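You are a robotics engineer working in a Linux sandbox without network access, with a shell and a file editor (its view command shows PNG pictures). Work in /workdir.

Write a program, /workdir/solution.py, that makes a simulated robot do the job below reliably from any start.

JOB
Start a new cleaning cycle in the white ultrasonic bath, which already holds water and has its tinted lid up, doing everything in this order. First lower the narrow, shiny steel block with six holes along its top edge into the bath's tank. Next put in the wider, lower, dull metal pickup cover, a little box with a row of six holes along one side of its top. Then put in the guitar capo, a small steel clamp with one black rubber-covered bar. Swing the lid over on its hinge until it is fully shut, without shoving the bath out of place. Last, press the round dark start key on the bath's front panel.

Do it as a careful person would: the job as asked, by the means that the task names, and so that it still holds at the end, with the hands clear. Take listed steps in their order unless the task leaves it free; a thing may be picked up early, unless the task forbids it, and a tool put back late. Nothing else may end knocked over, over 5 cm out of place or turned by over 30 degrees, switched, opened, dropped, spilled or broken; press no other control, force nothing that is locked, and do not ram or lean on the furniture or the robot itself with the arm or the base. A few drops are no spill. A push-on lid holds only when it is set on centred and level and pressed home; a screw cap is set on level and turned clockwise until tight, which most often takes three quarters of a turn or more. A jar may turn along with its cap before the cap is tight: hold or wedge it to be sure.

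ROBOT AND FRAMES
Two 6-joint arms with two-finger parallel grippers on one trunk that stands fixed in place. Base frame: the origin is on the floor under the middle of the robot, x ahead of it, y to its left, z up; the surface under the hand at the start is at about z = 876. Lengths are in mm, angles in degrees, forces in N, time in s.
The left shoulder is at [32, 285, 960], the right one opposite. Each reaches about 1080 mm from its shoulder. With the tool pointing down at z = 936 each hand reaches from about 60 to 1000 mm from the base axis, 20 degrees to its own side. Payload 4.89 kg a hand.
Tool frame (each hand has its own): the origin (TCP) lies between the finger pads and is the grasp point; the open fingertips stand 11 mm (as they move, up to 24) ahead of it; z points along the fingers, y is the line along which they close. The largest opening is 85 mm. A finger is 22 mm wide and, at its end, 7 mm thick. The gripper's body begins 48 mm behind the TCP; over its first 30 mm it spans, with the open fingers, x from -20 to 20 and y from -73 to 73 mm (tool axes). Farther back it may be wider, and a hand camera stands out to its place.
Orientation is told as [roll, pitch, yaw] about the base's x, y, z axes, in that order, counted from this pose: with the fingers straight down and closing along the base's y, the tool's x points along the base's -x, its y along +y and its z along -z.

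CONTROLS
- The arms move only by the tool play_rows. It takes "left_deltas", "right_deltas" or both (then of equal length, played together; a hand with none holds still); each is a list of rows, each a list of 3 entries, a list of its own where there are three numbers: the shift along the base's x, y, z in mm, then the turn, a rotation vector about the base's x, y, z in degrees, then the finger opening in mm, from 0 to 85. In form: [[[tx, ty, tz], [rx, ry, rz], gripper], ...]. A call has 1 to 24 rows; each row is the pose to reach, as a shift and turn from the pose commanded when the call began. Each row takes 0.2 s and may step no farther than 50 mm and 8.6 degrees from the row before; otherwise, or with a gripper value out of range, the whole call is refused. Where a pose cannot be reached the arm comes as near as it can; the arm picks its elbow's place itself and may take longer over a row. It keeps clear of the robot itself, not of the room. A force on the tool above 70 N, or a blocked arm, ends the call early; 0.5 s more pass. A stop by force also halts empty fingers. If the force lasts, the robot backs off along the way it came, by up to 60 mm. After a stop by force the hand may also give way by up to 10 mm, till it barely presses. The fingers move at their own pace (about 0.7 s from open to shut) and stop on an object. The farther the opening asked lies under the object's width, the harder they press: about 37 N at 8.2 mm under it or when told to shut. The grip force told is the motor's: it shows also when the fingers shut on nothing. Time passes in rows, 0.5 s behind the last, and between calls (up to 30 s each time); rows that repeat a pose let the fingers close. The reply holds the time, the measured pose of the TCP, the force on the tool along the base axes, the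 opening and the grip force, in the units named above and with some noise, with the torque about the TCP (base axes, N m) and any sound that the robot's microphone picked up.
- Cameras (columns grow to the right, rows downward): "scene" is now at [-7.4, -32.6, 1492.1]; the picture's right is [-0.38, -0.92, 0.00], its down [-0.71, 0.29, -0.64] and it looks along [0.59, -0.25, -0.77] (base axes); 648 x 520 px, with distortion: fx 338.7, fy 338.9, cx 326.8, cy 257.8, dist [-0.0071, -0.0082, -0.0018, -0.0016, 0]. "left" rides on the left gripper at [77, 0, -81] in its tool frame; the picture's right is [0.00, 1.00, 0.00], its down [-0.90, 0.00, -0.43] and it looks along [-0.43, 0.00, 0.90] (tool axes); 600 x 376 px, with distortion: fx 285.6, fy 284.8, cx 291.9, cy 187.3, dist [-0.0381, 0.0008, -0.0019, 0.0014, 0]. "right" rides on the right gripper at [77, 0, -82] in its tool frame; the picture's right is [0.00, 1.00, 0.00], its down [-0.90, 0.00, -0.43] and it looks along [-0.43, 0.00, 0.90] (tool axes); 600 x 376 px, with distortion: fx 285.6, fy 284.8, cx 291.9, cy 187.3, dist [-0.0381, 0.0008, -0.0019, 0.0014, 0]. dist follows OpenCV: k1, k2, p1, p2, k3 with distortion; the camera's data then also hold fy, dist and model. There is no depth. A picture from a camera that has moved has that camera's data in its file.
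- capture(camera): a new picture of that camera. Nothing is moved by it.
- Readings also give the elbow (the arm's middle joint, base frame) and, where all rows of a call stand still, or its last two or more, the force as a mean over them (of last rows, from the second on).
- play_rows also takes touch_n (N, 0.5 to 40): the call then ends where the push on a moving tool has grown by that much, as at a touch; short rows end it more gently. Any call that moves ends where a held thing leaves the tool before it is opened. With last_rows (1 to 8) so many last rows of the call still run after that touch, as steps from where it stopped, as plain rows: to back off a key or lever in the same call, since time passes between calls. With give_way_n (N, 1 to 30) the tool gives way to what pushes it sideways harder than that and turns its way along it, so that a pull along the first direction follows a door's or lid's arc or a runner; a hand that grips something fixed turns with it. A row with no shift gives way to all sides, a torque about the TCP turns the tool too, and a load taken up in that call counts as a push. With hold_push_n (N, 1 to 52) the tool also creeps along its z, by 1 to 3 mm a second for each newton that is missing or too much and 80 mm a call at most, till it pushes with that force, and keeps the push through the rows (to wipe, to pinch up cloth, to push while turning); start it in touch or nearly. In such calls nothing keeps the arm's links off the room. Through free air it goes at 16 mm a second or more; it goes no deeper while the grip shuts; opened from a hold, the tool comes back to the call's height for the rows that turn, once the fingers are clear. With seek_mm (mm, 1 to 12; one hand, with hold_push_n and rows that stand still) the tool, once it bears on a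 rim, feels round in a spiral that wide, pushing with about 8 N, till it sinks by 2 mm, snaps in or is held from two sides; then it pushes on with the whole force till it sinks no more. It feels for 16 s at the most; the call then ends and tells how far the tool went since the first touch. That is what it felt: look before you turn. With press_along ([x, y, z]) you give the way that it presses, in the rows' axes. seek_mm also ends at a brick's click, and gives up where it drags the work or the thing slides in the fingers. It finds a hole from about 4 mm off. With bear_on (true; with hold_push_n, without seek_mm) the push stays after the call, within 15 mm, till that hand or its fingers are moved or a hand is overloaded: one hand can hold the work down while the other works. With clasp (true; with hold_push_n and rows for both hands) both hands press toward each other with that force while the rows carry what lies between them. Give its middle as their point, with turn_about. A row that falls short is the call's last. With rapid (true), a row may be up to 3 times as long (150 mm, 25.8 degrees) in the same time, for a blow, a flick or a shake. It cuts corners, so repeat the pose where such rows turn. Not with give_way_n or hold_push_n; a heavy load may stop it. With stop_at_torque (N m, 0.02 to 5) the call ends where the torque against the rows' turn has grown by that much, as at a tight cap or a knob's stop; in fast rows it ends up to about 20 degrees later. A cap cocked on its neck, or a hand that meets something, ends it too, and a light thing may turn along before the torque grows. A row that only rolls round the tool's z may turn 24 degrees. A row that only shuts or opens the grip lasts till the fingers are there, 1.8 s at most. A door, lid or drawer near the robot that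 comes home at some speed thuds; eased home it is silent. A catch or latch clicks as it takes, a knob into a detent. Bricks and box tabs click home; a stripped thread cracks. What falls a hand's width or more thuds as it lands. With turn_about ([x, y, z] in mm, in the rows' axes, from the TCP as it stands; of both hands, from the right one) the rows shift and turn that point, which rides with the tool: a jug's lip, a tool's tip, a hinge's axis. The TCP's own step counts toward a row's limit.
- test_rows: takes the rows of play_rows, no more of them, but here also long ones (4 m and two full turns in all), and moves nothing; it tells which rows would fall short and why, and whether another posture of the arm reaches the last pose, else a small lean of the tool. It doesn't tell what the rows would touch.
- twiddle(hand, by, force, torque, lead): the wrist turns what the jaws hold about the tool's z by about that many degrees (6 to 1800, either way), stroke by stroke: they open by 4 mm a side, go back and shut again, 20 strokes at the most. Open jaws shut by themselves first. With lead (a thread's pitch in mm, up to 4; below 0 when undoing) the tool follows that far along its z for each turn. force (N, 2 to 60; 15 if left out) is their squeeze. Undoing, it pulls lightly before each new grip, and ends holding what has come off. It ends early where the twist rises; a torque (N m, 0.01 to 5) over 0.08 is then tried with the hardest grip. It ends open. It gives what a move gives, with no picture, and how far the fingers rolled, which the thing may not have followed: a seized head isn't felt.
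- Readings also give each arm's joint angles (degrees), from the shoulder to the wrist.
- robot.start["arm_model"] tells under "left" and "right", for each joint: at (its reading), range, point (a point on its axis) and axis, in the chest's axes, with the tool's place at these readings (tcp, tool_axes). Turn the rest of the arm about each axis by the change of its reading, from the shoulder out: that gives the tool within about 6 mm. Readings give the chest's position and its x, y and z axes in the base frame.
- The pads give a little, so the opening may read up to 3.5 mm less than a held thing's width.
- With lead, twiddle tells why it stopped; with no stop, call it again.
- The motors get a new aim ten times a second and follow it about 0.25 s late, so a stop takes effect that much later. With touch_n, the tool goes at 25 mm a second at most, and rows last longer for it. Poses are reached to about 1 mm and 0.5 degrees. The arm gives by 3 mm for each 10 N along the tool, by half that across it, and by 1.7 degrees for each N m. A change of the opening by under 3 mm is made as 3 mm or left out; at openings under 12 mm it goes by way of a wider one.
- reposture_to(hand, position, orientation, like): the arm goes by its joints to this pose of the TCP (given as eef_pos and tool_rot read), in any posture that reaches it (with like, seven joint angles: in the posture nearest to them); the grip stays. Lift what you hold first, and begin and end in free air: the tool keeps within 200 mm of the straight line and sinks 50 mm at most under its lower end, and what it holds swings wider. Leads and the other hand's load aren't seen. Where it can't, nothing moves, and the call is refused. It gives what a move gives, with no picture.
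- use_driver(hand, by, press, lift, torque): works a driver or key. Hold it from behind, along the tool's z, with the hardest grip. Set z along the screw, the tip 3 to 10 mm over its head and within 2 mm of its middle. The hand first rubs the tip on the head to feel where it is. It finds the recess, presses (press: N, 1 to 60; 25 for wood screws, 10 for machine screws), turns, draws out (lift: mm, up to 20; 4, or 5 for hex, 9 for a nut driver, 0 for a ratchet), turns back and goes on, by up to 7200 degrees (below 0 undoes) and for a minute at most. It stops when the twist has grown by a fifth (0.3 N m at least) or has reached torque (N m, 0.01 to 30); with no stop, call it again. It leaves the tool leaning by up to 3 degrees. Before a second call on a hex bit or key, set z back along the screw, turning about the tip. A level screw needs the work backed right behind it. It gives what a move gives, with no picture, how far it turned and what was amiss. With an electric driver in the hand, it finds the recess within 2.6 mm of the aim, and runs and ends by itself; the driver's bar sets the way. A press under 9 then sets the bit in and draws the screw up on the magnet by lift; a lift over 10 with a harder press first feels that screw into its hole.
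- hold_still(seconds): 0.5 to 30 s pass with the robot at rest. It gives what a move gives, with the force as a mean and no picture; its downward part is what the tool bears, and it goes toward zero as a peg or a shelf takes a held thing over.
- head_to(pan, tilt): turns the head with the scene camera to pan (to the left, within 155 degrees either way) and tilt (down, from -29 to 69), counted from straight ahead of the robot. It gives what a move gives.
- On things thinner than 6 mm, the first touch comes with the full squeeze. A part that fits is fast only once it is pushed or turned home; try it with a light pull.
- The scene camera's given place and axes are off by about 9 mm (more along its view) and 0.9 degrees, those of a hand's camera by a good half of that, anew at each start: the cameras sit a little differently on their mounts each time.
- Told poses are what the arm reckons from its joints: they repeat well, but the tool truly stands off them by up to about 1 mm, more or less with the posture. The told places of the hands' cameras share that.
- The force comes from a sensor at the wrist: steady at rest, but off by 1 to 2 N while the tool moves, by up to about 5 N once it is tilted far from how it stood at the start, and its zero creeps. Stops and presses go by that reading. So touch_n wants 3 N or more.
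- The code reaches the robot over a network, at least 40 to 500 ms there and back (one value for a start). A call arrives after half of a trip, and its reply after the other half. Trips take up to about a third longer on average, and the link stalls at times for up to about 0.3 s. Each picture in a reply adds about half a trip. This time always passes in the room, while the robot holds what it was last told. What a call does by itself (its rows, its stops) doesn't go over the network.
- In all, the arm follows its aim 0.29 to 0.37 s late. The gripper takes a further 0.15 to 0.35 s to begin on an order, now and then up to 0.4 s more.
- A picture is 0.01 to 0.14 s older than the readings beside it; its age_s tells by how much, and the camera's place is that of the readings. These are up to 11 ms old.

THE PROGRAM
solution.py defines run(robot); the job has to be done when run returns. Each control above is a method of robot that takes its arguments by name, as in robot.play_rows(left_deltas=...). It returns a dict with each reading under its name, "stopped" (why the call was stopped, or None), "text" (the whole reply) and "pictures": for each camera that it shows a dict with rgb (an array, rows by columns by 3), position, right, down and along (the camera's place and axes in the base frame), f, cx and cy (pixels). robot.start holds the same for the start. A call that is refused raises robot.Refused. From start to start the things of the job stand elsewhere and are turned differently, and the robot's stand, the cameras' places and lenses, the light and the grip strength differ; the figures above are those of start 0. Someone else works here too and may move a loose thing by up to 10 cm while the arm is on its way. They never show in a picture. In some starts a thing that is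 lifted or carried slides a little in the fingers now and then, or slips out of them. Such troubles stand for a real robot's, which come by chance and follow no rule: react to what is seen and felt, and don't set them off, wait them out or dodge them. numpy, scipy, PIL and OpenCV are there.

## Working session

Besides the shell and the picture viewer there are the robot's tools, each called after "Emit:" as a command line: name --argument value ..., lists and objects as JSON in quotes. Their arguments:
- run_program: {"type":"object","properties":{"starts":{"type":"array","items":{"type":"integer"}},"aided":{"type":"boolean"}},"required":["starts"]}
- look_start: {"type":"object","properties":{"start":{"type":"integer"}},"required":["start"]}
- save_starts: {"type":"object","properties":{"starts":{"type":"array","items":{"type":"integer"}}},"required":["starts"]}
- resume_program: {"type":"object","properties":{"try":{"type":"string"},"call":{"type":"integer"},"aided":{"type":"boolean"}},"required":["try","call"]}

Start 0 reads:
t: 0.0
left_eef_pos: [427.2, 207.0, 1254.8]
left_tool_rot: [-0.1, 0.0, -0.1]
left_wrist_force: [0.0, 0.0, 0.0]
left_ft_torque: [0.0, 0.0, 0.0]
left_grip_width: 85.3
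left_grasp_force: 0.1
left_joint angles: [11.7, -9.7, 0.0, 82.2, 72.6, 89.9, 11.6]
left_elbow: [-10.9, 428.2, 1379.1]
right_eef_pos: [361.1, -141.3, 1267.3]
right_tool_rot: [0.2, 0.0, 0.0]
right_wrist_force: [0.0, 0.0, 0.0]
right_ft_torque: [0.0, 0.0, 0.0]
right_grip_width: 85.3
right_grasp_force: 0.1
right_joint angles: [23.6, -11.1, 0.0, 81.4, 70.4, 89.8, 23.6]
right_elbow: [-18.0, -445.9, 1377.0]
chest position: [-0.1, 0.1, 960.2]
chest axes: [[1.0, 0.0, 0.0], [0.0, 1.0, 0.0], [0.0, 0.0, 1.0]]
head pan, tilt: [-22.6, 50.2]
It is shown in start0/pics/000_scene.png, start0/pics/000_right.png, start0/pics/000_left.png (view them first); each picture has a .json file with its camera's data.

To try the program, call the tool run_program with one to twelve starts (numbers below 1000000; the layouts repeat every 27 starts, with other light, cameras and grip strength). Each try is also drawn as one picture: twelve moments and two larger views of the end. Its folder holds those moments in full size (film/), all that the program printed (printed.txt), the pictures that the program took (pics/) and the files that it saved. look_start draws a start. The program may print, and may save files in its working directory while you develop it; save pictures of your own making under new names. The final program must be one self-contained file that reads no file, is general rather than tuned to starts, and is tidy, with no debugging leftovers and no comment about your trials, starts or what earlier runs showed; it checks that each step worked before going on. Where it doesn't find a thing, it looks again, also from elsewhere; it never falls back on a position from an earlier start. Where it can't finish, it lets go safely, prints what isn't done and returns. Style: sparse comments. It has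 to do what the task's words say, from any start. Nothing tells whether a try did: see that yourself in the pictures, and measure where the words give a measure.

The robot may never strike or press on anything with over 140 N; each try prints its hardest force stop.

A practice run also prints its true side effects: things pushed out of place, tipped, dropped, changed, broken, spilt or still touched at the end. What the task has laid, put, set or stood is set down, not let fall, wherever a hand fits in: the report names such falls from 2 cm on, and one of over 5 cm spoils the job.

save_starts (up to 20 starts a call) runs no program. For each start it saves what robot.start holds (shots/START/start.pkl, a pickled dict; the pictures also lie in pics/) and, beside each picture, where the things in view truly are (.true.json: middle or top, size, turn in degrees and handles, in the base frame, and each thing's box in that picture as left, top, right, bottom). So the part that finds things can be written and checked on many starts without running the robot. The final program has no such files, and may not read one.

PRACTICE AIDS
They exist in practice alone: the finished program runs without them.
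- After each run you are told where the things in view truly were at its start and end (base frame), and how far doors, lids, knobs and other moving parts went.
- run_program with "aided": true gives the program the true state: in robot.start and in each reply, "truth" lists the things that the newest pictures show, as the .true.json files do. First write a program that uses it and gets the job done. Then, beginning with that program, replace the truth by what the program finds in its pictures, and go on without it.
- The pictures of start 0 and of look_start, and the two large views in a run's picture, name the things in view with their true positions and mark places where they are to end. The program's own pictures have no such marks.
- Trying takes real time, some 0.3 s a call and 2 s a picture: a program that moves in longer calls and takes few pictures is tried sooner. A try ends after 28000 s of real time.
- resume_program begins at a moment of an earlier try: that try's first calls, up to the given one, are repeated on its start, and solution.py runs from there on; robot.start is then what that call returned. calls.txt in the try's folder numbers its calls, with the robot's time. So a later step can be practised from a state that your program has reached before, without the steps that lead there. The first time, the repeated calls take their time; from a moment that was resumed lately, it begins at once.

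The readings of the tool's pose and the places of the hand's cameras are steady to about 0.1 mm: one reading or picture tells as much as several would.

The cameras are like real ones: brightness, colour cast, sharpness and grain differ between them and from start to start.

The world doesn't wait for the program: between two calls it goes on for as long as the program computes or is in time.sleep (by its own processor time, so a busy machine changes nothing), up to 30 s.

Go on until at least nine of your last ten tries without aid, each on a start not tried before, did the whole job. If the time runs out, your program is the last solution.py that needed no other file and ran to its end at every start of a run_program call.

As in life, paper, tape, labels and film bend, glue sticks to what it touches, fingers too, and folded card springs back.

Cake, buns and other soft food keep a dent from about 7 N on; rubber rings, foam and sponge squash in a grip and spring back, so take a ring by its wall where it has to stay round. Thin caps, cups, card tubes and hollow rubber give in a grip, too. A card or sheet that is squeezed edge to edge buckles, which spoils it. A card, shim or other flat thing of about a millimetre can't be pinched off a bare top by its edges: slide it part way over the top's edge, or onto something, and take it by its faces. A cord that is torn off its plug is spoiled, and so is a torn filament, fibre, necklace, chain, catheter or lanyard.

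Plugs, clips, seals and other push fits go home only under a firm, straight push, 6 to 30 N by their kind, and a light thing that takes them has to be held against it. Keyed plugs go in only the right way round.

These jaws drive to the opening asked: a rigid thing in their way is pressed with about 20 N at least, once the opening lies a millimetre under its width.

```bash
cd /workdir; ls -laR . | head -50; cat start0/pics/*.json; nproc; free -g; python3 -c "import cv2, scipy, numpy; print(cv2.__version__, scipy.__version__, numpy.__version__)"; python3 --version; pip list 2>/dev/null
```

```text
.:
total 16
drwxr-xr-x  4 agent agent 4096 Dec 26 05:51 .
drwxr-xr-x 22 root  root  4096 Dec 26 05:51 ..
drwxr-xr-x  2 agent agent 4096 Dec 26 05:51 pics
drwxr-xr-x  3 agent agent 4096 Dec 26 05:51 start0

./pics:
total 8
drwxr-xr-x 2 agent agent 4096 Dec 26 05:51 .
drwxr-xr-x 4 agent agent 4096 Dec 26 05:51 ..

./start0:
total 12
drwxr-xr-x 3 agent agent 4096 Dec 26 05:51 .
drwxr-xr-x 4 agent agent 4096 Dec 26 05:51 ..
drwxr-xr-x 2 agent agent 4096 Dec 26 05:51 pics

./start0/pics:
total 1132
drwxr-xr-x 2 agent agent   4096 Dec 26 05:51 .
drwxr-xr-x 3 agent agent   4096 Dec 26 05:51 ..
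-rw-r--r-- 1 agent agent    268 Jan  1  1970 000_left.json
-rw-r--r-- 1 agent agent 289393 Jan  1  1970 000_left.png
-rw-r--r-- 1 agent agent    273 Jan  1  1970 000_right.json
-rw-r--r-- 1 agent agent 357115 Jan  1  1970 000_right.png
-rw-r--r-- 1 agent agent    276 Jan  1  1970 000_scene.json
-rw-r--r-- 1 agent agent 484475 Jan  1  1970 000_scene.png
{"position": [349.6, 207.1, 1335.5], "right": [0.0009, 1.0, 0.0005], "down": [0.9021, -0.001, 0.4315], "along": [0.4315, 0.0, -0.9021], "f": 285.6, "cx": 291.9, "cy": 187.3, "fy": 284.8, "dist": [-0.0381, 0.0008, -0.0019, 0.0014, 0], "model": "radial", "age_s": 0.016}{"position": [284.9, -141.0, 1348.8], "right": [0.0009, 1.0, 0.0058], "down": [0.9021, -0.0033, 0.4314], "along": [0.4314, 0.0049, -0.9021], "f": 285.6, "cx": 291.9, "cy": 187.3, "fy": 284.8, "dist": [-0.0381, 0.0008, -0.0019, 0.0014, 0], "model": "radial", "age_s": 0.033}{"position": [-7.4, -32.6, 1492.1], "right": [-0.3836, -0.9235, 0.0], "down": [-0.709, 0.2945, -0.6407], "along": [0.5917, -0.2458, -0.7678], "f": 338.7, "cx": 326.8, "cy": 257.8, "fy": 338.9, "dist": [-0.0071, -0.0082, -0.0018, -0.0016, 0], "model": "radial", "age_s": 0.025}2
               total        used        free      shared  buff/cache   available
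Mem:               3           0           3           0           0           3
Swap:              0           0           0
4.12.0 1.16.1 2.3.5
Python 3.13.15
```

View /workdir/start0/pics/000_scene.png

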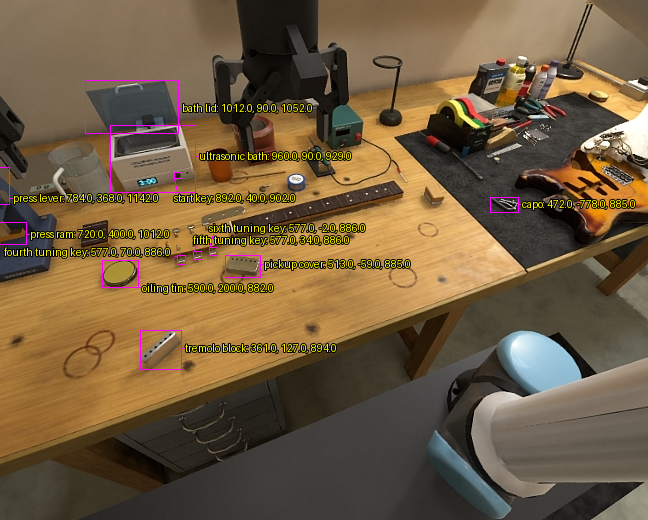

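View /workdir/start0/pics/000_right.png

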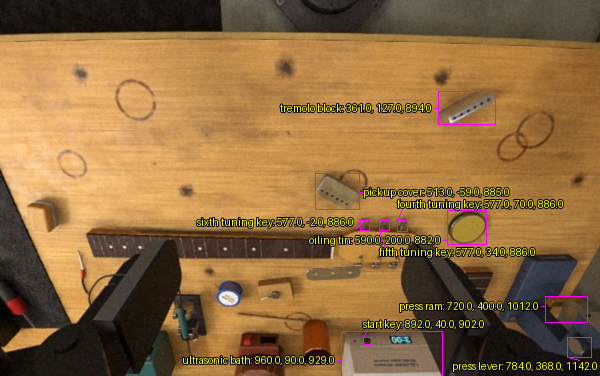

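View /workdir/start0/pics/000_left.png

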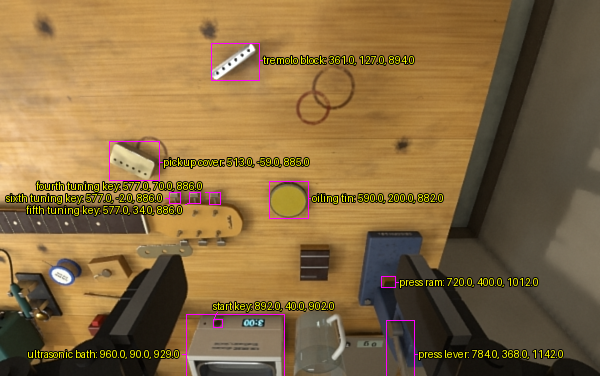

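Emit:
save_starts --starts '[0,1,2,3,4,5,6,7,8,9,10,11,12,13,14,15,16,17,18,19]'

```text
shots/0: start.pkl, pics/000_scene.true.json, pics/000_right.true.json, pics/000_left.true.json
shots/1: start.pkl, pics/000_scene.true.json, pics/000_right.true.json, pics/000_left.true.json
shots/2: start.pkl, pics/000_scene.true.json, pics/000_right.true.json, pics/000_left.true.json
shots/3: start.pkl, pics/000_scene.true.json, pics/000_right.true.json, pics/000_left.true.json
shots/4: start.pkl, pics/000_scene.true.json, pics/000_right.true.json, pics/000_left.true.json
shots/5: start.pkl, pics/000_scene.true.json, pics/000_right.true.json, pics/000_left.true.json
shots/6: start.pkl, pics/000_scene.true.json, pics/000_right.true.json, pics/000_left.true.json
shots/7: start.pkl, pics/000_scene.true.json, pics/000_right.true.json, pics/000_left.true.json
shots/8: start.pkl, pics/000_scene.true.json, pics/000_right.true.json, pics/000_left.true.json
shots/9: start.pkl, pics/000_scene.true.json, pics/000_right.true.json, pics/000_left.true.json
shots/10: start.pkl, pics/000_scene.true.json, pics/000_right.true.json, pics/000_left.true.json
shots/11: start.pkl, pics/000_scene.true.json, pics/000_right.true.json, pics/000_left.true.json
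shots/12: start.pkl, pics/000_scene.true.json, pics/000_right.true.json, pics/000_left.true.json
shots/13: start.pkl, pics/000_scene.true.json, pics/000_right.true.json, pics/000_left.true.json
shots/14: start.pkl, pics/000_scene.true.json, pics/000_right.true.json, pics/000_left.true.json
shots/15: start.pkl, pics/000_scene.true.json, pics/000_right.true.json, pics/000_left.true.json
shots/16: start.pkl, pics/000_scene.true.json, pics/000_right.true.json, pics/000_left.true.json
shots/17: start.pkl, pics/000_scene.true.json, pics/000_right.true.json, pics/000_left.true.json
shots/18: start.pkl, pics/000_scene.true.json, pics/000_right.true.json, pics/000_left.true.json
shots/19: start.pkl, pics/000_scene.true.json, pics/000_right.true.json, pics/000_left.true.json
```

Emit:
save_starts --starts '[20,21,22,23,24,25,26]'

```text
shots/20: start.pkl, pics/000_scene.true.json, pics/000_right.true.json, pics/000_left.true.json
shots/21: start.pkl, pics/000_scene.true.json, pics/000_right.true.json, pics/000_left.true.json
shots/22: start.pkl, pics/000_scene.true.json, pics/000_right.true.json, pics/000_left.true.json
shots/23: start.pkl, pics/000_scene.true.json, pics/000_right.true.json, pics/000_left.true.json
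shots/24: start.pkl, pics/000_scene.true.json, pics/000_right.true.json, pics/000_left.true.json
shots/25: start.pkl, pics/000_scene.true.json, pics/000_right.true.json, pics/000_left.true.json
shots/26: start.pkl, pics/000_scene.true.json, pics/000_right.true.json, pics/000_left.true.json
```

```bash
cd /workdir; ls -R shots/0; cat shots/0/pics/000_scene.true.json; echo; python3 -c "
import pickle
d=pickle.load(open('shots/0/start.pkl','rb'))
for k,v in d.items():
    if k=='pictures':
        for c,p in v.items(): print(c,{a:(b if a!='rgb' else b.shape) for a,b in p.items()})
    else: print(repr(k),repr(v))
"
```

```text
shots/0:
pics
start.pkl

shots/0/pics:
000_left.json
000_left.png
000_left.true.json
000_right.json
000_right.png
000_right.true.json
000_scene.json
000_scene.png
000_scene.true.json
{"time_s": 0.0, "things": [{"name": "tremolo block", "centre": [361.0, 127.0, 894.0], "size": [70.0, 14.0, 36.0], "yaw": -58.0, "tilt": 0, "foot_top_z": [876.0, 912.0], "box": [140, 330, 181, 369]}, {"name": "ultrasonic bath", "centre": [960.0, 90.0, 929.0], "size": [190.0, 135.0, 105.0], "yaw": -90.0, "tilt": 0, "foot_top_z": [876.0, 981.0], "box": [110, 125, 195, 192]}, {"name": "pickup cover", "centre": [513.0, -59.0, 885.0], "size": [70.0, 38.0, 18.0], "yaw": -120.0, "tilt": 0, "foot_top_z": [876.0, 894.0], "box": [225, 255, 260, 277]}, {"name": "capo", "centre": [472.0, -778.0, 885.0], "size": [74.0, 49.0, 10.0], "yaw": 54.0, "tilt": 0, "foot_top_z": [880.0, 890.0], "box": [490, 197, 518, 212]}, {"name": "bath lid", "centre": [1012.0, 90.0, 1052.0], "handles": [[1026.0, 90.0, 1100.0]], "moves": "turns", "axis": [0.0, 1.0, 0.0], "pivot": [1028.0, 90.0, 984.0], "now": 75.0, "shut_open": [0.0, 100.0], "box": [85, 80, 178, 133]}, {"name": "start key", "centre": [892.0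, 40.0, 902.0], "handles": [[890.0, 40.0, 902.0]], "moves": "slides", "axis": [1.0, 0.0, 0.0], "now": -0.0, "shut_open": [0.0, 2.0], "box": [174, 172, 181, 178]}, {"name": "oiling tin", "centre": [590.0, 200.0, 882.0], "size": [68.0, 68.0, 12.0], "yaw": -90.0, "tilt": 0, "foot_top_z": [876.0, 888.0], "box": [102, 260, 138, 287]}, {"name": "press lever", "centre": [784.0, 368.0, 1142.0], "handles": [[809.0, 368.0, 1209.0]], "moves": "turns", "axis": [0.0, -1.0, 0.0], "pivot": [742.0, 368.0, 1031.0], "now": -0.0, "shut_open": [0.0, 110.0], "box": [-14, 167, 9, 204]}, {"name": "fourth tuning key", "centre": [577.0, 70.0, 886.0], "handles": [[577.0, 70.0, 886.0]], "moves": "turns", "axis": [-1.0, 0.0, 0.0], "pivot": [591.0, 70.0, 886.0], "now": -0.0, "shut_open": [0.0, 360.0], "box": [177, 255, 185, 264]}, {"name": "press ram", "centre": [720.0, 400.0, 1012.0], "moves": "slides", "axis": [0.0, 0.0, -1.0], "now": 0.0, "shut_open": [0.0, 24.0], "box": [-12, 222, 26, 244]}, {"name": "fifth tuning key", "centre": [577.0, 34.0, 886.0], "handles": [[577.0, 34.0, 886.0]], "moves": "turns", "axis": [-1.0, 0.0, 0.0], "pivot": [591.0, 34.0, 886.0], "now": -0.0, "shut_open": [0.0, 360.0], "box": [193, 251, 201, 259]}, {"name": "sixth tuning key", "centre": [577.0, -2.0, 886.0], "handles": [[577.0, -2.0, 886.0]], "moves": "turns", "axis": [-1.0, 0.0, 0.0], "pivot": [591.0, -2.0, 886.0], "now": -0.0, "shut_open": [0.0, 360.0], "box": [209, 247, 217, 255]}]}
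'stopped' None
'text' 't: 0.0\nleft_eef_pos: [427.2, 207.0, 1254.8]\nleft_tool_rot: [-0.1, 0.0, -0.1]\nleft_wrist_force: [0.0, 0.0, 0.0]\nleft_ft_torque: [0.0, 0.0, 0.0]\nleft_grip_width: 85.3\nleft_grasp_force: 0.1\nleft_joint angles: [11.7, -9.7, 0.0, 82.2, 72.6, 89.9, 11.6]\nleft_elbow: [-10.9, 428.2, 1379.1]\nright_eef_pos: [361.1, -141.3, 1267.3]\nright_tool_rot: [0.2, 0.0, 0.0]\nright_wrist_force: [0.0, 0.0, 0.0]\nright_ft_torque: [0.0, 0.0, 0.0]\nright_grip_width: 85.3\nright_grasp_force: 0.1\nright_joint angles: [23.6, -11.1, 0.0, 81.4, 70.4, 89.8, 23.6]\nright_elbow: [-18.0, -445.9, 1377.0]\nchest position: [-0.1, 0.1, 960.2]\nchest axes: [[1.0, 0.0, 0.0], [0.0, 1.0, 0.0], [0.0, 0.0, 1.0]]\nhead pan, tilt: [-22.6, 50.2]'
't' 0.0
'left_eef_pos' [427.2, 207.0, 1254.8]
'left_tool_rot' [-0.1, 0.0, -0.1]
'left_wrist_force' [0.0, 0.0, 0.0]
'left_ft_torque' [0.0, 0.0, 0.0]
'left_grip_width' 85.3
'left_grasp_force' 0.1
'left_joint angles' [11.7, -9.7, 0.0, 82.2, 72.6, 89.9, 11.6]
'left_elbow' [-10.9, 428.2, 1379.1]
'right_eef_pos' [361.1, -141.3, 1267.3]
'right_tool_rot' [0.2, 0.0, 0.0]
'right_wrist_force' [0.0, 0.0, 0.0]
'right_ft_torque' [0.0, 0.0, 0.0]
'right_grip_width' 85.3
'right_grasp_force' 0.1
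'right_joint angles' [23.6, -11.1, 0.0, 81.4, 70.4, 89.8, 23.6]
'right_elbow' [-18.0, -445.9, 1377.0]
'chest position' [-0.1, 0.1, 960.2]
'chest axes' [[1.0, 0.0, 0.0], [0.0, 1.0, 0.0], [0.0, 0.0, 1.0]]
'head pan, tilt' [-22.6, 50.2]
scene {'position': array([  -7.4,  -32.6, 1492.1]), 'right': array([-0.3836, -0.9235,  0.    ]), 'down': array([-0.709 ,  0.2945, -0.6407]), 'along': array([ 0.5917, -0.2458, -0.7678]), 'f': 338.7, 'cx': 326.8, 'cy': 257.8, 'fy': 338.9, 'dist': array([-0.0071, -0.0082, -0.0018, -0.0016,  0.    ]), 'model': 'radial', 'age_s': 0.025, 'rgb': (520, 648, 3)}
right {'position': array([ 284.9, -141. , 1348.8]), 'right': array([9.0e-04, 1.0e+00, 5.8e-03]), 'down': array([ 0.9021, -0.0033,  0.4314]), 'along': array([ 0.4314,  0.0049, -0.9021]), 'f': 285.6, 'cx': 291.9, 'cy': 187.3, 'fy': 284.8, 'dist': array([-0.0381,  0.0008, -0.0019,  0.0014,  0.    ]), 'model': 'radial', 'age_s': 0.033, 'rgb': (376, 600, 3)}
left {'position': array([ 349.6,  207.1, 1335.5]), 'right': array([9.e-04, 1.e+00, 5.e-04]), 'down': array([ 0.9021, -0.001 ,  0.4315]), 'along': array([ 0.4315,  0.    , -0.9021]), 'f': 285.6, 'cx': 291.9, 'cy': 187.3, 'fy': 284.8, 'dist': array([-0.0381,  0.0008, -0.0019,  0.0014,  0.    ]), 'model': 'radial', 'age_s': 0.016, 'rgb': (376, 600, 3)}
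'arm_model' {'left': {'at': [11.68, -9.65, 0.0, 82.19, 72.58, 89.94, 11.62], 'range': [[-170.0, 170.0], [-95.0, 112.0], [0.0, 0.0], [2.0, 164.0], [-66.0, 273.0], [-170.0, 170.0], [-175.0, 175.0]], 'point': [[60.0, 420.0, 0.0], [32.1, 284.9, 0.0], [32.1, 284.9, 0.0], [-11.2, 427.6, 419.0], [355.0, 351.9, 536.6], [329.3, 227.5, 536.6], [427.2, 207.1, 436.7]], 'axis': [[0.0, 0.0, -1.0], [0.2025, 0.9793, 0.0], [0.0, 0.0, 0.0], [0.2025, 0.9793, 0.0], [-0.2025, -0.9793, 0.0], [0.9793, -0.2025, 0.0007], [-0.0005, 0.0012, 1.0]], 'slides': [False, False, False, False, False, False, False], 'tcp': [427.3, 206.9, 294.7], 'tool_axes': [[-1.0, 0.0011, -0.0005], [0.0011, 1.0, -0.0012], [0.0005, -0.0012, -1.0]]}, 'right': {'at': [23.6, -11.12, 0.0, 81.44, 70.43, 89.79, 23.64], 'range': [[-170.0, 170.0], [-95.0, 112.0], [0.0, 0.0], [2.0, 164.0], [-66.0, 273.0], [-170.0, 170.0], [-175.0, 175.0]], 'point': [[60.0, -420.0, 0.0], [4.8, -293.5, 0.0], [4.8, -293.5, 0.0], [-17.9, -446.4, 417.0], [320.3, -298.7, 549.0], [269.5, -182.3, 549.0], [361.1, -141.8, 449.2]], 'axis': [[0.0, 0.0, 1.0], [-0.4003, 0.9164, 0.0], [0.0, 0.0, 0.0], [-0.4003, 0.9164, 0.0], [0.4003, -0.9164, 0.0], [-0.9164, -0.4003, -0.002], [0.0004, 0.0041, -1.0]], 'slides': [False, False, False, False, False, False, False], 'tcp': [361.2, -141.3, 307.2], 'tool_axes': [[-1.0, 0.0008, -0.0004], [0.0008, 1.0, 0.0041], [0.0004, 0.0041, -1.0]]}}
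```

```bash
cd /workdir; mkdir -p dev v; cat > dev/summ.py <<'E'
import pickle,json,glob,sys
for s in map(int,sys.argv[1:]) if len(sys.argv)>1 else range(27):
    d=pickle.load(open(f'shots/{s}/start.pkl','rb'))
    T={}
    seen={}
    for c in ['scene','left','right']:
        for t in json.load(open(f'shots/{s}/pics/000_{c}.true.json'))['things']:
            T[t['name']]=t; seen.setdefault(t['name'],'');seen[t['name']]+=c[0]
    print('==',s,d['left_eef_pos'],d['right_eef_pos'],d['head pan, tilt'],d['chest position'],d['pictures']['scene']['position'],d['pictures']['scene']['f'],d['pictures']['left']['f'])
    for n in ['tremolo block','pickup cover','capo','ultrasonic bath','bath lid','start key']:
        t=T.get(n)
        if t is None: print('  ',n,'-');continue
        print('  ',n,seen[n],{k:v for k,v in t.items() if k not in('name','box','moves','shut_open')})
    print('   others',[ (n,T[n]['centre']) for n in T if n not in ['tremolo block','pickup cover','capo','ultrasonic bath','bath lid','start key'] and 'tuning' not in n])
E
python3 dev/summ.py | cut -c1-250 | head -120
```

```text
== 0 [427.2, 207.0, 1254.8] [361.1, -141.3, 1267.3] [-22.6, 50.2] [-0.1, 0.1, 960.2] [  -7.4  -32.6 1492.1] 338.7 285.6
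   tremolo block slr {'centre': [361.0, 127.0, 894.0], 'size': [70.0, 14.0, 36.0], 'yaw': -58.0, 'tilt': 0, 'foot_top_z': [876.0, 912.0]}
   pickup cover slr {'centre': [513.0, -59.0, 885.0], 'size': [70.0, 38.0, 18.0], 'yaw': -120.0, 'tilt': 0, 'foot_top_z': [876.0, 894.0]}
   capo slr {'centre': [472.0, -778.0, 885.0], 'size': [74.0, 49.0, 10.0], 'yaw': 54.0, 'tilt': 0, 'foot_top_z': [880.0, 890.0]}
   ultrasonic bath slr {'centre': [960.0, 90.0, 929.0], 'size': [190.0, 135.0, 105.0], 'yaw': -90.0, 'tilt': 0, 'foot_top_z': [876.0, 981.0]}
   bath lid slr {'centre': [1012.0, 90.0, 1052.0], 'handles': [[1026.0, 90.0, 1100.0]], 'axis': [0.0, 1.0, 0.0], 'pivot': [1028.0, 90.0, 984.0], 'now': 75.0}
   start key slr {'centre': [892.0, 40.0, 902.0], 'handles': [[890.0, 40.0, 902.0]], 'axis': [1.0, 0.0, 0.0], 'now': -0.0}
   others [('oiling tin', [590.0, 200.0, 882.0]), ('press lever', [784.0, 368.0, 1142.0]), ('press ram', [720.0, 400.0, 1012.0])]
== 1 [496.7, 259.8, 1238.9] [364.7, -133.6, 1315.0] [-17.0, 43.9] [0.0, -0.1, 960.0] [ 1.4000e+00 -2.6700e+01  1.5018e+03] 320.8 285.6
   tremolo block slr {'centre': [451.0, 295.0, 894.0], 'size': [70.0, 14.0, 36.0], 'yaw': 23.0, 'tilt': 0, 'foot_top_z': [876.0, 912.0]}
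   pickup cover slr {'centre': [417.0, 80.0, 885.0], 'size': [70.0, 38.0, 18.0], 'yaw': 39.0, 'tilt': 0, 'foot_top_z': [876.0, 894.0]}
   capo slr {'centre': [596.0, -909.0, 885.0], 'size': [74.0, 49.0, 10.0], 'yaw': -77.0, 'tilt': 0, 'foot_top_z': [880.0, 890.0]}
   ultrasonic bath slr {'centre': [910.0, 190.0, 929.0], 'size': [190.0, 135.0, 105.0], 'yaw': -90.0, 'tilt': 0, 'foot_top_z': [876.0, 981.0]}
   bath lid slr {'centre': [962.0, 190.0, 1052.0], 'handles': [[976.0, 190.0, 1100.0]], 'axis': [0.0, 1.0, 0.0], 'pivot': [978.0, 190.0, 984.0], 'now': 75.0}
   start key slr {'centre': [842.0, 140.0, 902.0], 'handles': [[840.0, 140.0, 902.0]], 'axis': [1.0, 0.0, 0.0], 'now': -0.0}
   others [('press lever', [734.0, 468.0, 1142.0]), ('oiling tin', [540.0, 300.0, 882.0]), ('press ram', [670.0, 500.0, 1012.0]), ('fret', [680.0, 350.0, 900.0]), ('fretting test block', [680.0, 350.0, 888.0])]
== 2 [353.4, 159.6, 1296.1] [416.3, -228.6, 1275.2] [-11.3, 38.7] [0.0, 0.0, 959.9] [   8.   -18.8 1510.2] 306.2 285.6
   tremolo block slr {'centre': [361.0, -90.0, 894.0], 'size': [70.0, 14.0, 36.0], 'yaw': -90.0, 'tilt': 0, 'foot_top_z': [876.0, 912.0]}
   pickup cover slr {'centre': [373.0, 253.0, 885.0], 'size': [70.0, 38.0, 18.0], 'yaw': 94.0, 'tilt': 0, 'foot_top_z': [876.0, 894.0]}
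   capo slr {'centre': [567.0, -721.0, 885.0], 'size': [74.0, 49.0, 10.0], 'yaw': 173.0, 'tilt': 0, 'foot_top_z': [880.0, 890.0]}
   ultrasonic bath slr {'centre': [966.0, 65.0, 929.0], 'size': [190.0, 135.0, 105.0], 'yaw': -102.0, 'tilt': 0, 'foot_top_z': [876.0, 981.0]}
   bath lid slr {'centre': [1016.0, 54.0, 1052.0], 'handles': [[1029.0, 51.0, 1100.0]], 'axis': [0.22, 0.98, 0.0], 'pivot': [1032.0, 50.0, 984.0], 'now': 74.0}
   start key slr {'centre': [889.0, 31.0, 902.0], 'handles': [[887.0, 31.0, 902.0]], 'axis': [0.98, -0.22, 0.0], 'now': -0.0}
   others [('guitar neck', [580.0, -207.0, 891.0])]
== 3 [362.8, 138.0, 1303.5] [416.6, -227.4, 1287.5] [-19.5, 45.9] [0.2, 0.0, 960.0] [  -1.7  -29.9 1498.5] 334.4 285.6
   tremolo block slr {'centre': [331.0, -140.0, 894.0], 'size': [70.0, 14.0, 36.0], 'yaw': 40.0, 'tilt': 0, 'foot_top_z': [876.0, 912.0]}
   pickup cover slr {'centre': [308.0, -28.0, 885.0], 'size': [70.0, 38.0, 18.0], 'yaw': 48.0, 'tilt': 0, 'foot_top_z': [876.0, 894.0]}
   capo slr {'centre': [624.0, -843.0, 885.0], 'size': [74.0, 49.0, 10.0], 'yaw': -90.0, 'tilt': 0, 'foot_top_z': [880.0, 890.0]}
   ultrasonic bath slr {'centre': [910.0, 90.0, 929.0], 'size': [190.0, 135.0, 105.0], 'yaw': -90.0, 'tilt': 0, 'foot_top_z': [876.0, 981.0]}
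   bath lid slr {'centre': [962.0, 90.0, 1052.0], 'handles': [[976.0, 90.0, 1100.0]], 'axis': [0.0, 1.0, 0.0], 'pivot': [978.0, 90.0, 984.0], 'now': 75.0}
   start key slr {'centre': [842.0, 40.0, 902.0], 'handles': [[840.0, 40.0, 902.0]], 'axis': [1.0, 0.0, 0.0], 'now': -0.0}
   others [('guitar neck', [580.0, -207.0, 891.0])]
== 4 [520.3, 208.4, 1210.6] [349.2, -171.1, 1334.4] [-8.8, 38.1] [0.1, 0.1, 959.8] [   9.2  -14.7 1511.2] 302.2 285.6
   tremolo block slr {'centre': [361.0, -147.0, 894.0], 'size': [70.0, 14.0, 36.0], 'yaw': 11.0, 'tilt': 0, 'foot_top_z': [876.0, 912.0]}
   pickup cover slr {'centre': [449.0, 237.0, 885.0], 'size': [70.0, 38.0, 18.0], 'yaw': 58.0, 'tilt': 0, 'foot_top_z': [876.0, 894.0]}
   capo slr {'centre': [617.0, -660.0, 885.0], 'size': [74.0, 49.0, 10.0], 'yaw': 91.0, 'tilt': 0, 'foot_top_z': [880.0, 890.0]}
   ultrasonic bath slr {'centre': [910.0, 140.0, 929.0], 'size': [190.0, 135.0, 105.0], 'yaw': -90.0, 'tilt': 0, 'foot_top_z': [876.0, 981.0]}
   bath lid slr {'centre': [962.0, 140.0, 1052.0], 'handles': [[976.0, 140.0, 1100.0]], 'axis': [0.0, 1.0, 0.0], 'pivot': [978.0, 140.0, 984.0], 'now': 75.0}
   start key slr {'centre': [842.0, 90.0, 902.0], 'handles': [[840.0, 90.0, 902.0]], 'axis': [1.0, 0.0, 0.0], 'now': -0.0}
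   others [('press lever', [734.0, 418.0, 1142.0]), ('oiling tin', [540.0, 250.0, 882.0]), ('press ram', [670.0, 450.0, 1012.0]), ('fret', [680.0, 300.0, 900.0]), ('fretting test block', [680.0, 300.0, 888.0])]
== 5 [375.0, 99.6, 1259.5] [442.3, -169.1, 1255.5] [-18.3, 50.3] [-0.1, 0.0, 960.1] [  -5.4  -26.6 1491.9] 289.5 285.6
   tremolo block slr {'centre': [359.0, 9.0, 894.0], 'size': [70.0, 14.0, 36.0], 'yaw': -122.0, 'tilt': 0, 'foot_top_z': [876.0, 912.0]}
   pickup cover slr {'centre': [263.0, -49.0, 885.0], 'size': [70.0, 38.0, 18.0], 'yaw': -108.0, 'tilt': 0, 'foot_top_z': [876.0, 894.0]}
   capo slr {'centre': [480.0, -726.0, 885.0], 'size': [74.0, 49.0, 10.0], 'yaw': -120.0, 'tilt': 0, 'foot_top_z': [880.0, 890.0]}
   ultrasonic bath slr {'centre': [910.0, 90.0, 929.0], 'size': [190.0, 135.0, 105.0], 'yaw': -90.0, 'tilt': 0, 'foot_top_z': [876.0, 981.0]}
   bath lid slr {'centre': [962.0, 90.0, 1052.0], 'handles': [[976.0, 90.0, 1100.0]], 'axis': [0.0, 1.0, 0.0], 'pivot': [978.0, 90.0, 984.0], 'now': 75.0}
   start key slr {'centre': [842.0, 40.0, 902.0], 'handles': [[840.0, 40.0, 902.0]], 'axis': [1.0, 0.0, 0.0], 'now': -0.0}
   others [('guitar neck', [580.0, -207.0, 891.0]), ('oiling tin', [540.0, 200.0, 882.0])]
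== 6 [516.4, 218.0, 1210.3] [366.3, -126.1, 1281.0] [-12.8, 42.5] [-0.0, 0.1, 959.9] [   4.3  -20.5 1503.9] 345.3 285.6
   tremolo block slr {'centre': [439.0, -76.0, 894.0], 'size': [70.0, 14.0, 36.0], 'yaw': -125.0, 'tilt': 0, 'foot_top_z': [876.0, 912.0]}
   pickup cover slr {'centre': [428.0, 289.0, 885.0], 'size': [70.0, 38.0, 18.0], 'yaw': 21.0, 'tilt': 0, 'foot_top_z': [876.0, 894.0]}
   capo slr {'centre': [674.0, -843.0, 885.0], 'size': [74.0, 49.0, 10.0], 'yaw': -90.0, 'tilt': 0, 'foot_top_z': [880.0, 890.0]}
   ultrasonic bath slr {'centre': [960.0, 90.0, 929.0], 'size': [190.0, 135.0, 105.0], 'yaw': -90.0, 'tilt': 0, 'foot_top_z': [876.0, 981.0]}
   bath lid slr {'centre': [1012.0, 90.0, 1052.0], 'handles': [[1026.0, 90.0, 1100.0]], 'axis': [0.0, 1.0, 0.0], 'pivot': [1028.0, 90.0, 984.0], 'now': 75.0}
   start key slr {'centre': [892.0, 40.0, 902.0], 'handles': [[890.0, 40.0, 902.0]], 'axis': [1.0, 0.0, 0.0], 'now': -0.0}
   others [('press lever', [784.0, 368.0, 1142.0]), ('oiling tin', [590.0, 200.0, 882.0]), ('press ram', [720.0, 400.0, 1012.0]), ('fret', [730.0, 250.0, 900.0]), ('fretting test block', [730.0, 250.0, 888.0])]
== 7 [454.2, 328.4, 1274.3] [385.9, -42.6, 1284.4] [-3.4, 43.4] [0.1, -0.2, 959.9] [   5.6   -5.5 1502.5] 344.5 285.6
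   tremolo block slr {'centre': [361.0, 82.0, 894.0], 'size': [70.0, 14.0, 36.0], 'yaw': 86.0, 'tilt': 0, 'foot_top_z': [876.0, 912.0]}
   pickup cover slr {'centre': [278.0, 336.0, 885.0], 'size': [70.0, 38.0, 18.0], 'yaw': -125.0, 'tilt': 0, 'foot_top_z': [876.0, 894.0]}
   capo slr {'centre': [419.0, -472.0, 885.0], 'size': [74.0, 49.0, 10.0], 'yaw': -172.0, 'tilt': 0, 'foot_top_z': [880.0, 890.0]}
   ultrasonic bath slr {'centre': [954.0, 353.0, 929.0], 'size': [190.0, 135.0, 105.0], 'yaw': -84.0, 'tilt': 0, 'foot_top_z': [876.0, 981.0]}
   bath lid slr {'centre': [1006.0, 358.0, 1052.0], 'handles': [[1020.0, 360.0, 1100.0]], 'axis': [-0.1, 0.99, 0.0], 'pivot': [1022.0, 360.0, 984.0], 'now': 74.8}
   start key slr {'centre': [892.0, 296.0, 902.0], 'handles': [[890.0, 296.0, 902.0]], 'axis': [0.99, 0.1, 0.0], 'now': -0.0}
   others [('oiling tin', [540.0, 500.0, 882.0])]
== 8 [407.1, 385.1, 1296.3] [380.2, -76.6, 1280.2] [-9.3, 37.2] [-0.0, 0.1, 960.1] [   9.7  -15.8 1512.9] 349.7 285.6
   tremolo block slr {'centre': [447.0, 230.0, 894.0], 'size': [70.0, 14.0, 36.0], 'yaw': 5.0, 'tilt': 0, 'foot_top_z': [876.0, 912.0]}
   pickup cover slr {'centre': [451.0, 161.0, 885.0], 'size': [70.0, 38.0, 18.0], 'yaw': 1.0, 'tilt': 0, 'foot_top_z': [876.0, 894.0]}
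   capo slr {'centre': [453.0, -485.0, 885.0], 'size': [74.0, 49.0, 10.0], 'yaw': 21.0, 'tilt': 0, 'foot_top_z': [880.0, 890.0]}
   ultrasonic bath slr {'centre': [969.0, 373.0, 929.0], 'size': [190.0, 135.0, 105.0], 'yaw': -85.0, 'tilt': 0, 'foot_top_z': [876.0, 981.0]}
   bath lid slr {'centre': [1021.0, 377.0, 1052.0], 'handles': [[1035.0, 378.0, 1100.0]], 'axis': [-0.08, 1.0, 0.0], 'pivot': [1037.0, 378.0, 984.0], 'now': 74.8}
   start key slr {'centre': [905.0, 318.0, 902.0], 'handles': [[904.0, 317.0, 902.0]], 'axis': [1.0, 0.08, 0.0], 'now': -0.0}
   others [('oiling tin', [540.0, 500.0, 882.0])]
== 9 [341.5, 185.0, 1298.5] [437.0, -182.6, 1250.0] [-18.6, 45.6] [0.2, -0.0, 960.1] [-9.0000e-01 -2.8700e+01  1.4991e+03] 350.8 285.6
   tremolo block slr {'centre': [335.0, 191.0, 894.0], 'size': [70.0, 14.0, 36.0], 'yaw': -166.0, 'tilt': 0, 'foot_top_z': [876.0, 912.0]}
   pickup cover slr {'centre': [447.0, -60.0, 885.0], 'size': [70.0, 38.0, 18.0], 'yaw': -92.0, 'tilt': 0, 'foot_top_z': [876.0, 894.0]}
   capo slr {'centre': [462.0, -706.0, 885.0], 'size': [74.0, 49.0, 10.0], 'yaw': 58.0, 'tilt': 0, 'foot_top_z': [880.0, 890.0]}
   ultrasonic bath slr {'centre': [910.0, 140.0, 929.0], 'size': [190.0, 135.0, 105.0], 'yaw': -90.0, 'tilt': 0, 'foot_top_z': [876.0, 981.0]}
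   bath lid slr {'centre': [962.0, 140.0, 1052.0], 'handles': [[976.0, 140.0, 1100.0]], 'axis': [0.0, 1.0, 0.0], 'pivot': [978.0, 140.0, 984.0], 'now': 75.0}
   start key slr {'centre': [842.0, 90.0, 902.0], 'handles': [[840.0, 90.0, 902.0]], 'axis': [1.0, 0.0, 0.0], 'now': -0.0}
   others [('guitar neck', [580.0, -157.0, 891.0])]
== 10 [370.1, 115.5, 1260.4] [352.1, -162.2, 1275.3] [-18.9, 48.2] [-0.1, 0.2, 960.0] [  -3.6  -28.3 1494.9] 336.5 285.6
   tremolo block slr {'centre': [355.0, 12.0, 894.0], 'size': [70.0, 14.0, 36.0], 'yaw': -123.0, 'tilt': 0, 'foot_top_z': [876.0, 912.0]}
   pickup cover slr {'centre': [419.0, 223.0, 885.0], 'size': [70.0, 38.0, 18.0], 'yaw': -66.0, 'tilt': 0, 'foot_top_z': [876.0, 894.0]}
   capo slr {'centre': [624.0, -843.0, 885.0], 'size': [74.0, 49.0, 10.0], 'yaw': -90.0, 'tilt': 0, 'foot_top_z': [880.0, 890.0]}
   ultrasonic bath slr {'centre': [910.0, 90.0, 929.0], 'size': [190.0, 135.0, 105.0], 'yaw': -90.0, 'tilt': 0, 'foot_top_z': [876.0, 981.0]}
   bath lid slr {'centre': [962.0, 90.0, 1052.0], 'handles': [[976.0, 90.0, 1100.0]], 'axis': [0.0, 1.0, 0.0], 'pivot': [978.0, 90.0, 984.0], 'now': 75.0}
   start key slr {'centre': [842.0, 40.0, 902.0], 'handles': [[840.0, 40.0, 902.0]], 'axis': [1.0, 0.0, 0.0], 'now': -0.0}
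   others [('oiling tin', [540.0, 200.0, 882.0])]
== 11 [443.6, 169.2, 1210.0] [466.8, -309.8, 1235.5] [-22.3, 50.9] [0.1, -0.1, 960.2] [  -8.1  -32.  1491. ] 302.4 285.6
   tremolo block slr {'centre': [427.0, -255.0, 894.0], 'size': [70.0, 14.0, 36.0], 'yaw': -78.0, 'tilt': 0, 'foot_top_z': [876.0, 912.0]}
   pickup cover slr {'centre': [345.0, 144.0, 885.0], 'size': [70.0, 38.0, 18.0], 'yaw': -6.0, 'tilt': 0, 'foot_top_z': [876.0, 894.0]}
   capo slr {'centre': [517.0, -772.0, 885.0], 'size': [74.0, 49.0, 10.0], 'yaw': 103.0, 'tilt': 0, 'foot_top_z': [880.0, 890.0]}
   ultrasonic bath slr {'centre': [960.0, 40.0, 929.0], 'size': [190.0, 135.0, 105.0], 'yaw': -90.0, 'tilt': 0, 'foot_top_z': [876.0, 981.0]}
   bath lid slr {'centre': [1012.0, 40.0, 1052.0], 'handles': [[1026.0, 40.0, 1100.0]], 'axis': [0.0, 1.0, 0.0], 'pivot': [1028.0, 40.0, 984.0], 'now': 75.0}
   start key slr {'centre': [892.0, -10.0, 902.0], 'handles': [[890.0, -10.0, 902.0]], 'axis': [1.0, 0.0, 0.0], 'now': -0.0}
   others [('oiling tin', [590.0, 150.0, 882.0]), ('press lever', [784.0, 318.0, 1142.0]), ('guitar neck', [630.0, -257.0, 891.0]), ('press ram', [720.0, 350.0, 1012.0]), ('fret', [730.0, 200.0, 900.0]), ('fretting test block', [730.0, 200.0, 888.0])
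== 12 [440.1, 175.3, 1236.5] [428.7, -201.6, 1263.2] [-9.0, 48.2] [0.0, 0.1, 960.3] [ 1.0000e-01 -1.3600e+01  1.4951e+03] 295.4 285.6
   tremolo block slr {'centre': [287.0, -61.0, 894.0], 'size': [70.0, 14.0, 36.0], 'yaw': -102.0, 'tilt': 0, 'foot_top_z': [876.0, 912.0]}
   pickup cover slr {'centre': [375.0, 272.0, 885.0], 'size': [70.0, 38.0, 18.0], 'yaw': -37.0, 'tilt': 0, 'foot_top_z': [876.0, 894.0]}
   capo slr {'centre': [672.0, -677.0, 885.0], 'size': [74.0, 49.0, 10.0], 'yaw': 91.0, 'tilt': 0, 'foot_top_z': [880.0, 890.0]}
   ultrasonic bath slr {'centre': [960.0, 140.0, 929.0], 'size': [190.0, 135.0, 105.0], 'yaw': -90.0, 'tilt': 0, 'foot_top_z': [876.0, 981.0]}
   bath lid slr {'centre': [1012.0, 140.0, 1052.0], 'handles': [[1026.0, 140.0, 1100.0]], 'axis': [0.0, 1.0, 0.0], 'pivot': [1028.0, 140.0, 984.0], 'now': 75.0}
   start key slr {'centre': [892.0, 90.0, 902.0], 'handles': [[890.0, 90.0, 902.0]], 'axis': [1.0, 0.0, 0.0], 'now': -0.0}
   others [('oiling tin', [590.0, 250.0, 882.0]), ('guitar neck', [630.0, -157.0, 891.0]), ('press lever', [784.0, 418.0, 1142.0])]
== 13 [377.9, 88.2, 1237.1] [340.6, -186.2, 1293.8] [-24.6, 43.8] [-0.2, -0.0, 959.9] [  -2.8  -38.1 1501.9] 348.3 285.6
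   tremolo block slr {'centre': [430.0, -119.0, 894.0], 'size': [70.0, 14.0, 36.0], 'yaw': -147.0, 'tilt': 0, 'foot_top_z': [876.0, 912.0]}
   pickup cover slr {'centre': [486.0, 34.0, 885.0], 'size': [70.0, 38.0, 18.0], 'yaw': 86.0, 'tilt': 0, 'foot_top_z': [876.0, 894.0]}
   capo slr {'centre': [497.0, -809.0, 885.0], 'size': [74.0, 49.0, 10.0], 'yaw': -169.0, 'tilt': 0, 'foot_top_z': [880.0, 890.0]}
   ultrasonic bath slr {'centre': [960.0, 40.0, 929.0], 'size': [190.0, 135.0, 105.0], 'yaw': -90.0, 'tilt': 0, 'foot_top_z': [876.0, 981.0]}
   bath lid slr {'centre': [1012.0, 40.0, 1052.0], 'handles': [[1026.0, 40.0, 1100.0]], 'axis': [0.0, 1.0, 0.0], 'pivot': [1028.0, 40.0, 984.0], 'now': 75.0}
   start key slr {'centre': [892.0, -10.0, 902.0], 'handles': [[890.0, -10.0, 902.0]], 'axis': [1.0, 0.0, 0.0], 'now': -0.0}
   others [('oiling tin', [590.0, 150.0, 882.0])]
== 14 [445.8, 162.2, 1240.9] [419.6, -219.7, 1263.5] [-12.9, 49.7] [0.0, -0.0, 960.0] [  -2.7  -19.2 1492.7] 317.6 285.6
   tremolo block slr {'centre': [336.0, -79.0, 894.0], 'size': [70.0, 14.0, 36.0], 'yaw': 162.0, 'tilt': 0, 'foot_top_z': [876.0, 912.0]}
   pickup cover slr {'centre': [264.0, 278.0, 885.0], 'size': [70.0, 38.0, 18.0], 'yaw': -114.0, 'tilt': 0, 'foot_top_z': [876.0, 894.0]}
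   capo slr {'centre': [624.0, -843.0, 885.0], 'size': [74.0, 49.0, 10.0], 'yaw': -90.0, 'tilt': 0, 'foot_top_z': [880.0, 890.0]}
   ultrasonic bath slr {'centre': [910.0, 90.0, 929.0], 'size': [190.0, 135.0, 105.0], 'yaw': -90.0, 'tilt': 0, 'foot_top_z': [876.0, 981.0]}
   bath lid slr {'centre': [962.0, 90.0, 1052.0], 'handles': [[976.0, 90.0, 1100.0]], 'axis': [0.0, 1.0, 0.0], 'pivot': [978.0, 90.0, 984.0], 'now': 75.0}
   start key slr {'centre': [842.0, 40.0, 902.0], 'handles': [[840.0, 40.0, 902.0]], 'axis': [1.0, 0.0, 0.0], 'now': -0.0}
   others [('press lever', [734.0, 368.0, 1142.0]), ('oiling tin', [540.0, 200.0, 882.0]), ('press ram', [670.0, 400.0, 1012.0]), ('guitar neck', [580.0, -207.0, 891.0]), ('fret', [680.0, 250.0, 900.0])]
```

```bash
cd /workdir; cat > dev/mont.py <<'E'
import pickle,numpy as np,cv2
for k in range(3):
    ims=[]
    for s in range(k*9,k*9+9):
        d=pickle.load(open(f'shots/{s}/start.pkl','rb'))
        im=d['pictures']['scene']['rgb'].copy()
        cv2.putText(im,str(s),(10,500),0,1,(255,255,0),2)
        ims.append(im)
    M=np.vstack([np.hstack(ims[i*3:i*3+3]) for i in range(3)])
    cv2.imwrite(f'v/m{k}.jpg',M[...,::-1],[1,92])
E
python3 dev/mont.py
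```

```text
(no output)
```

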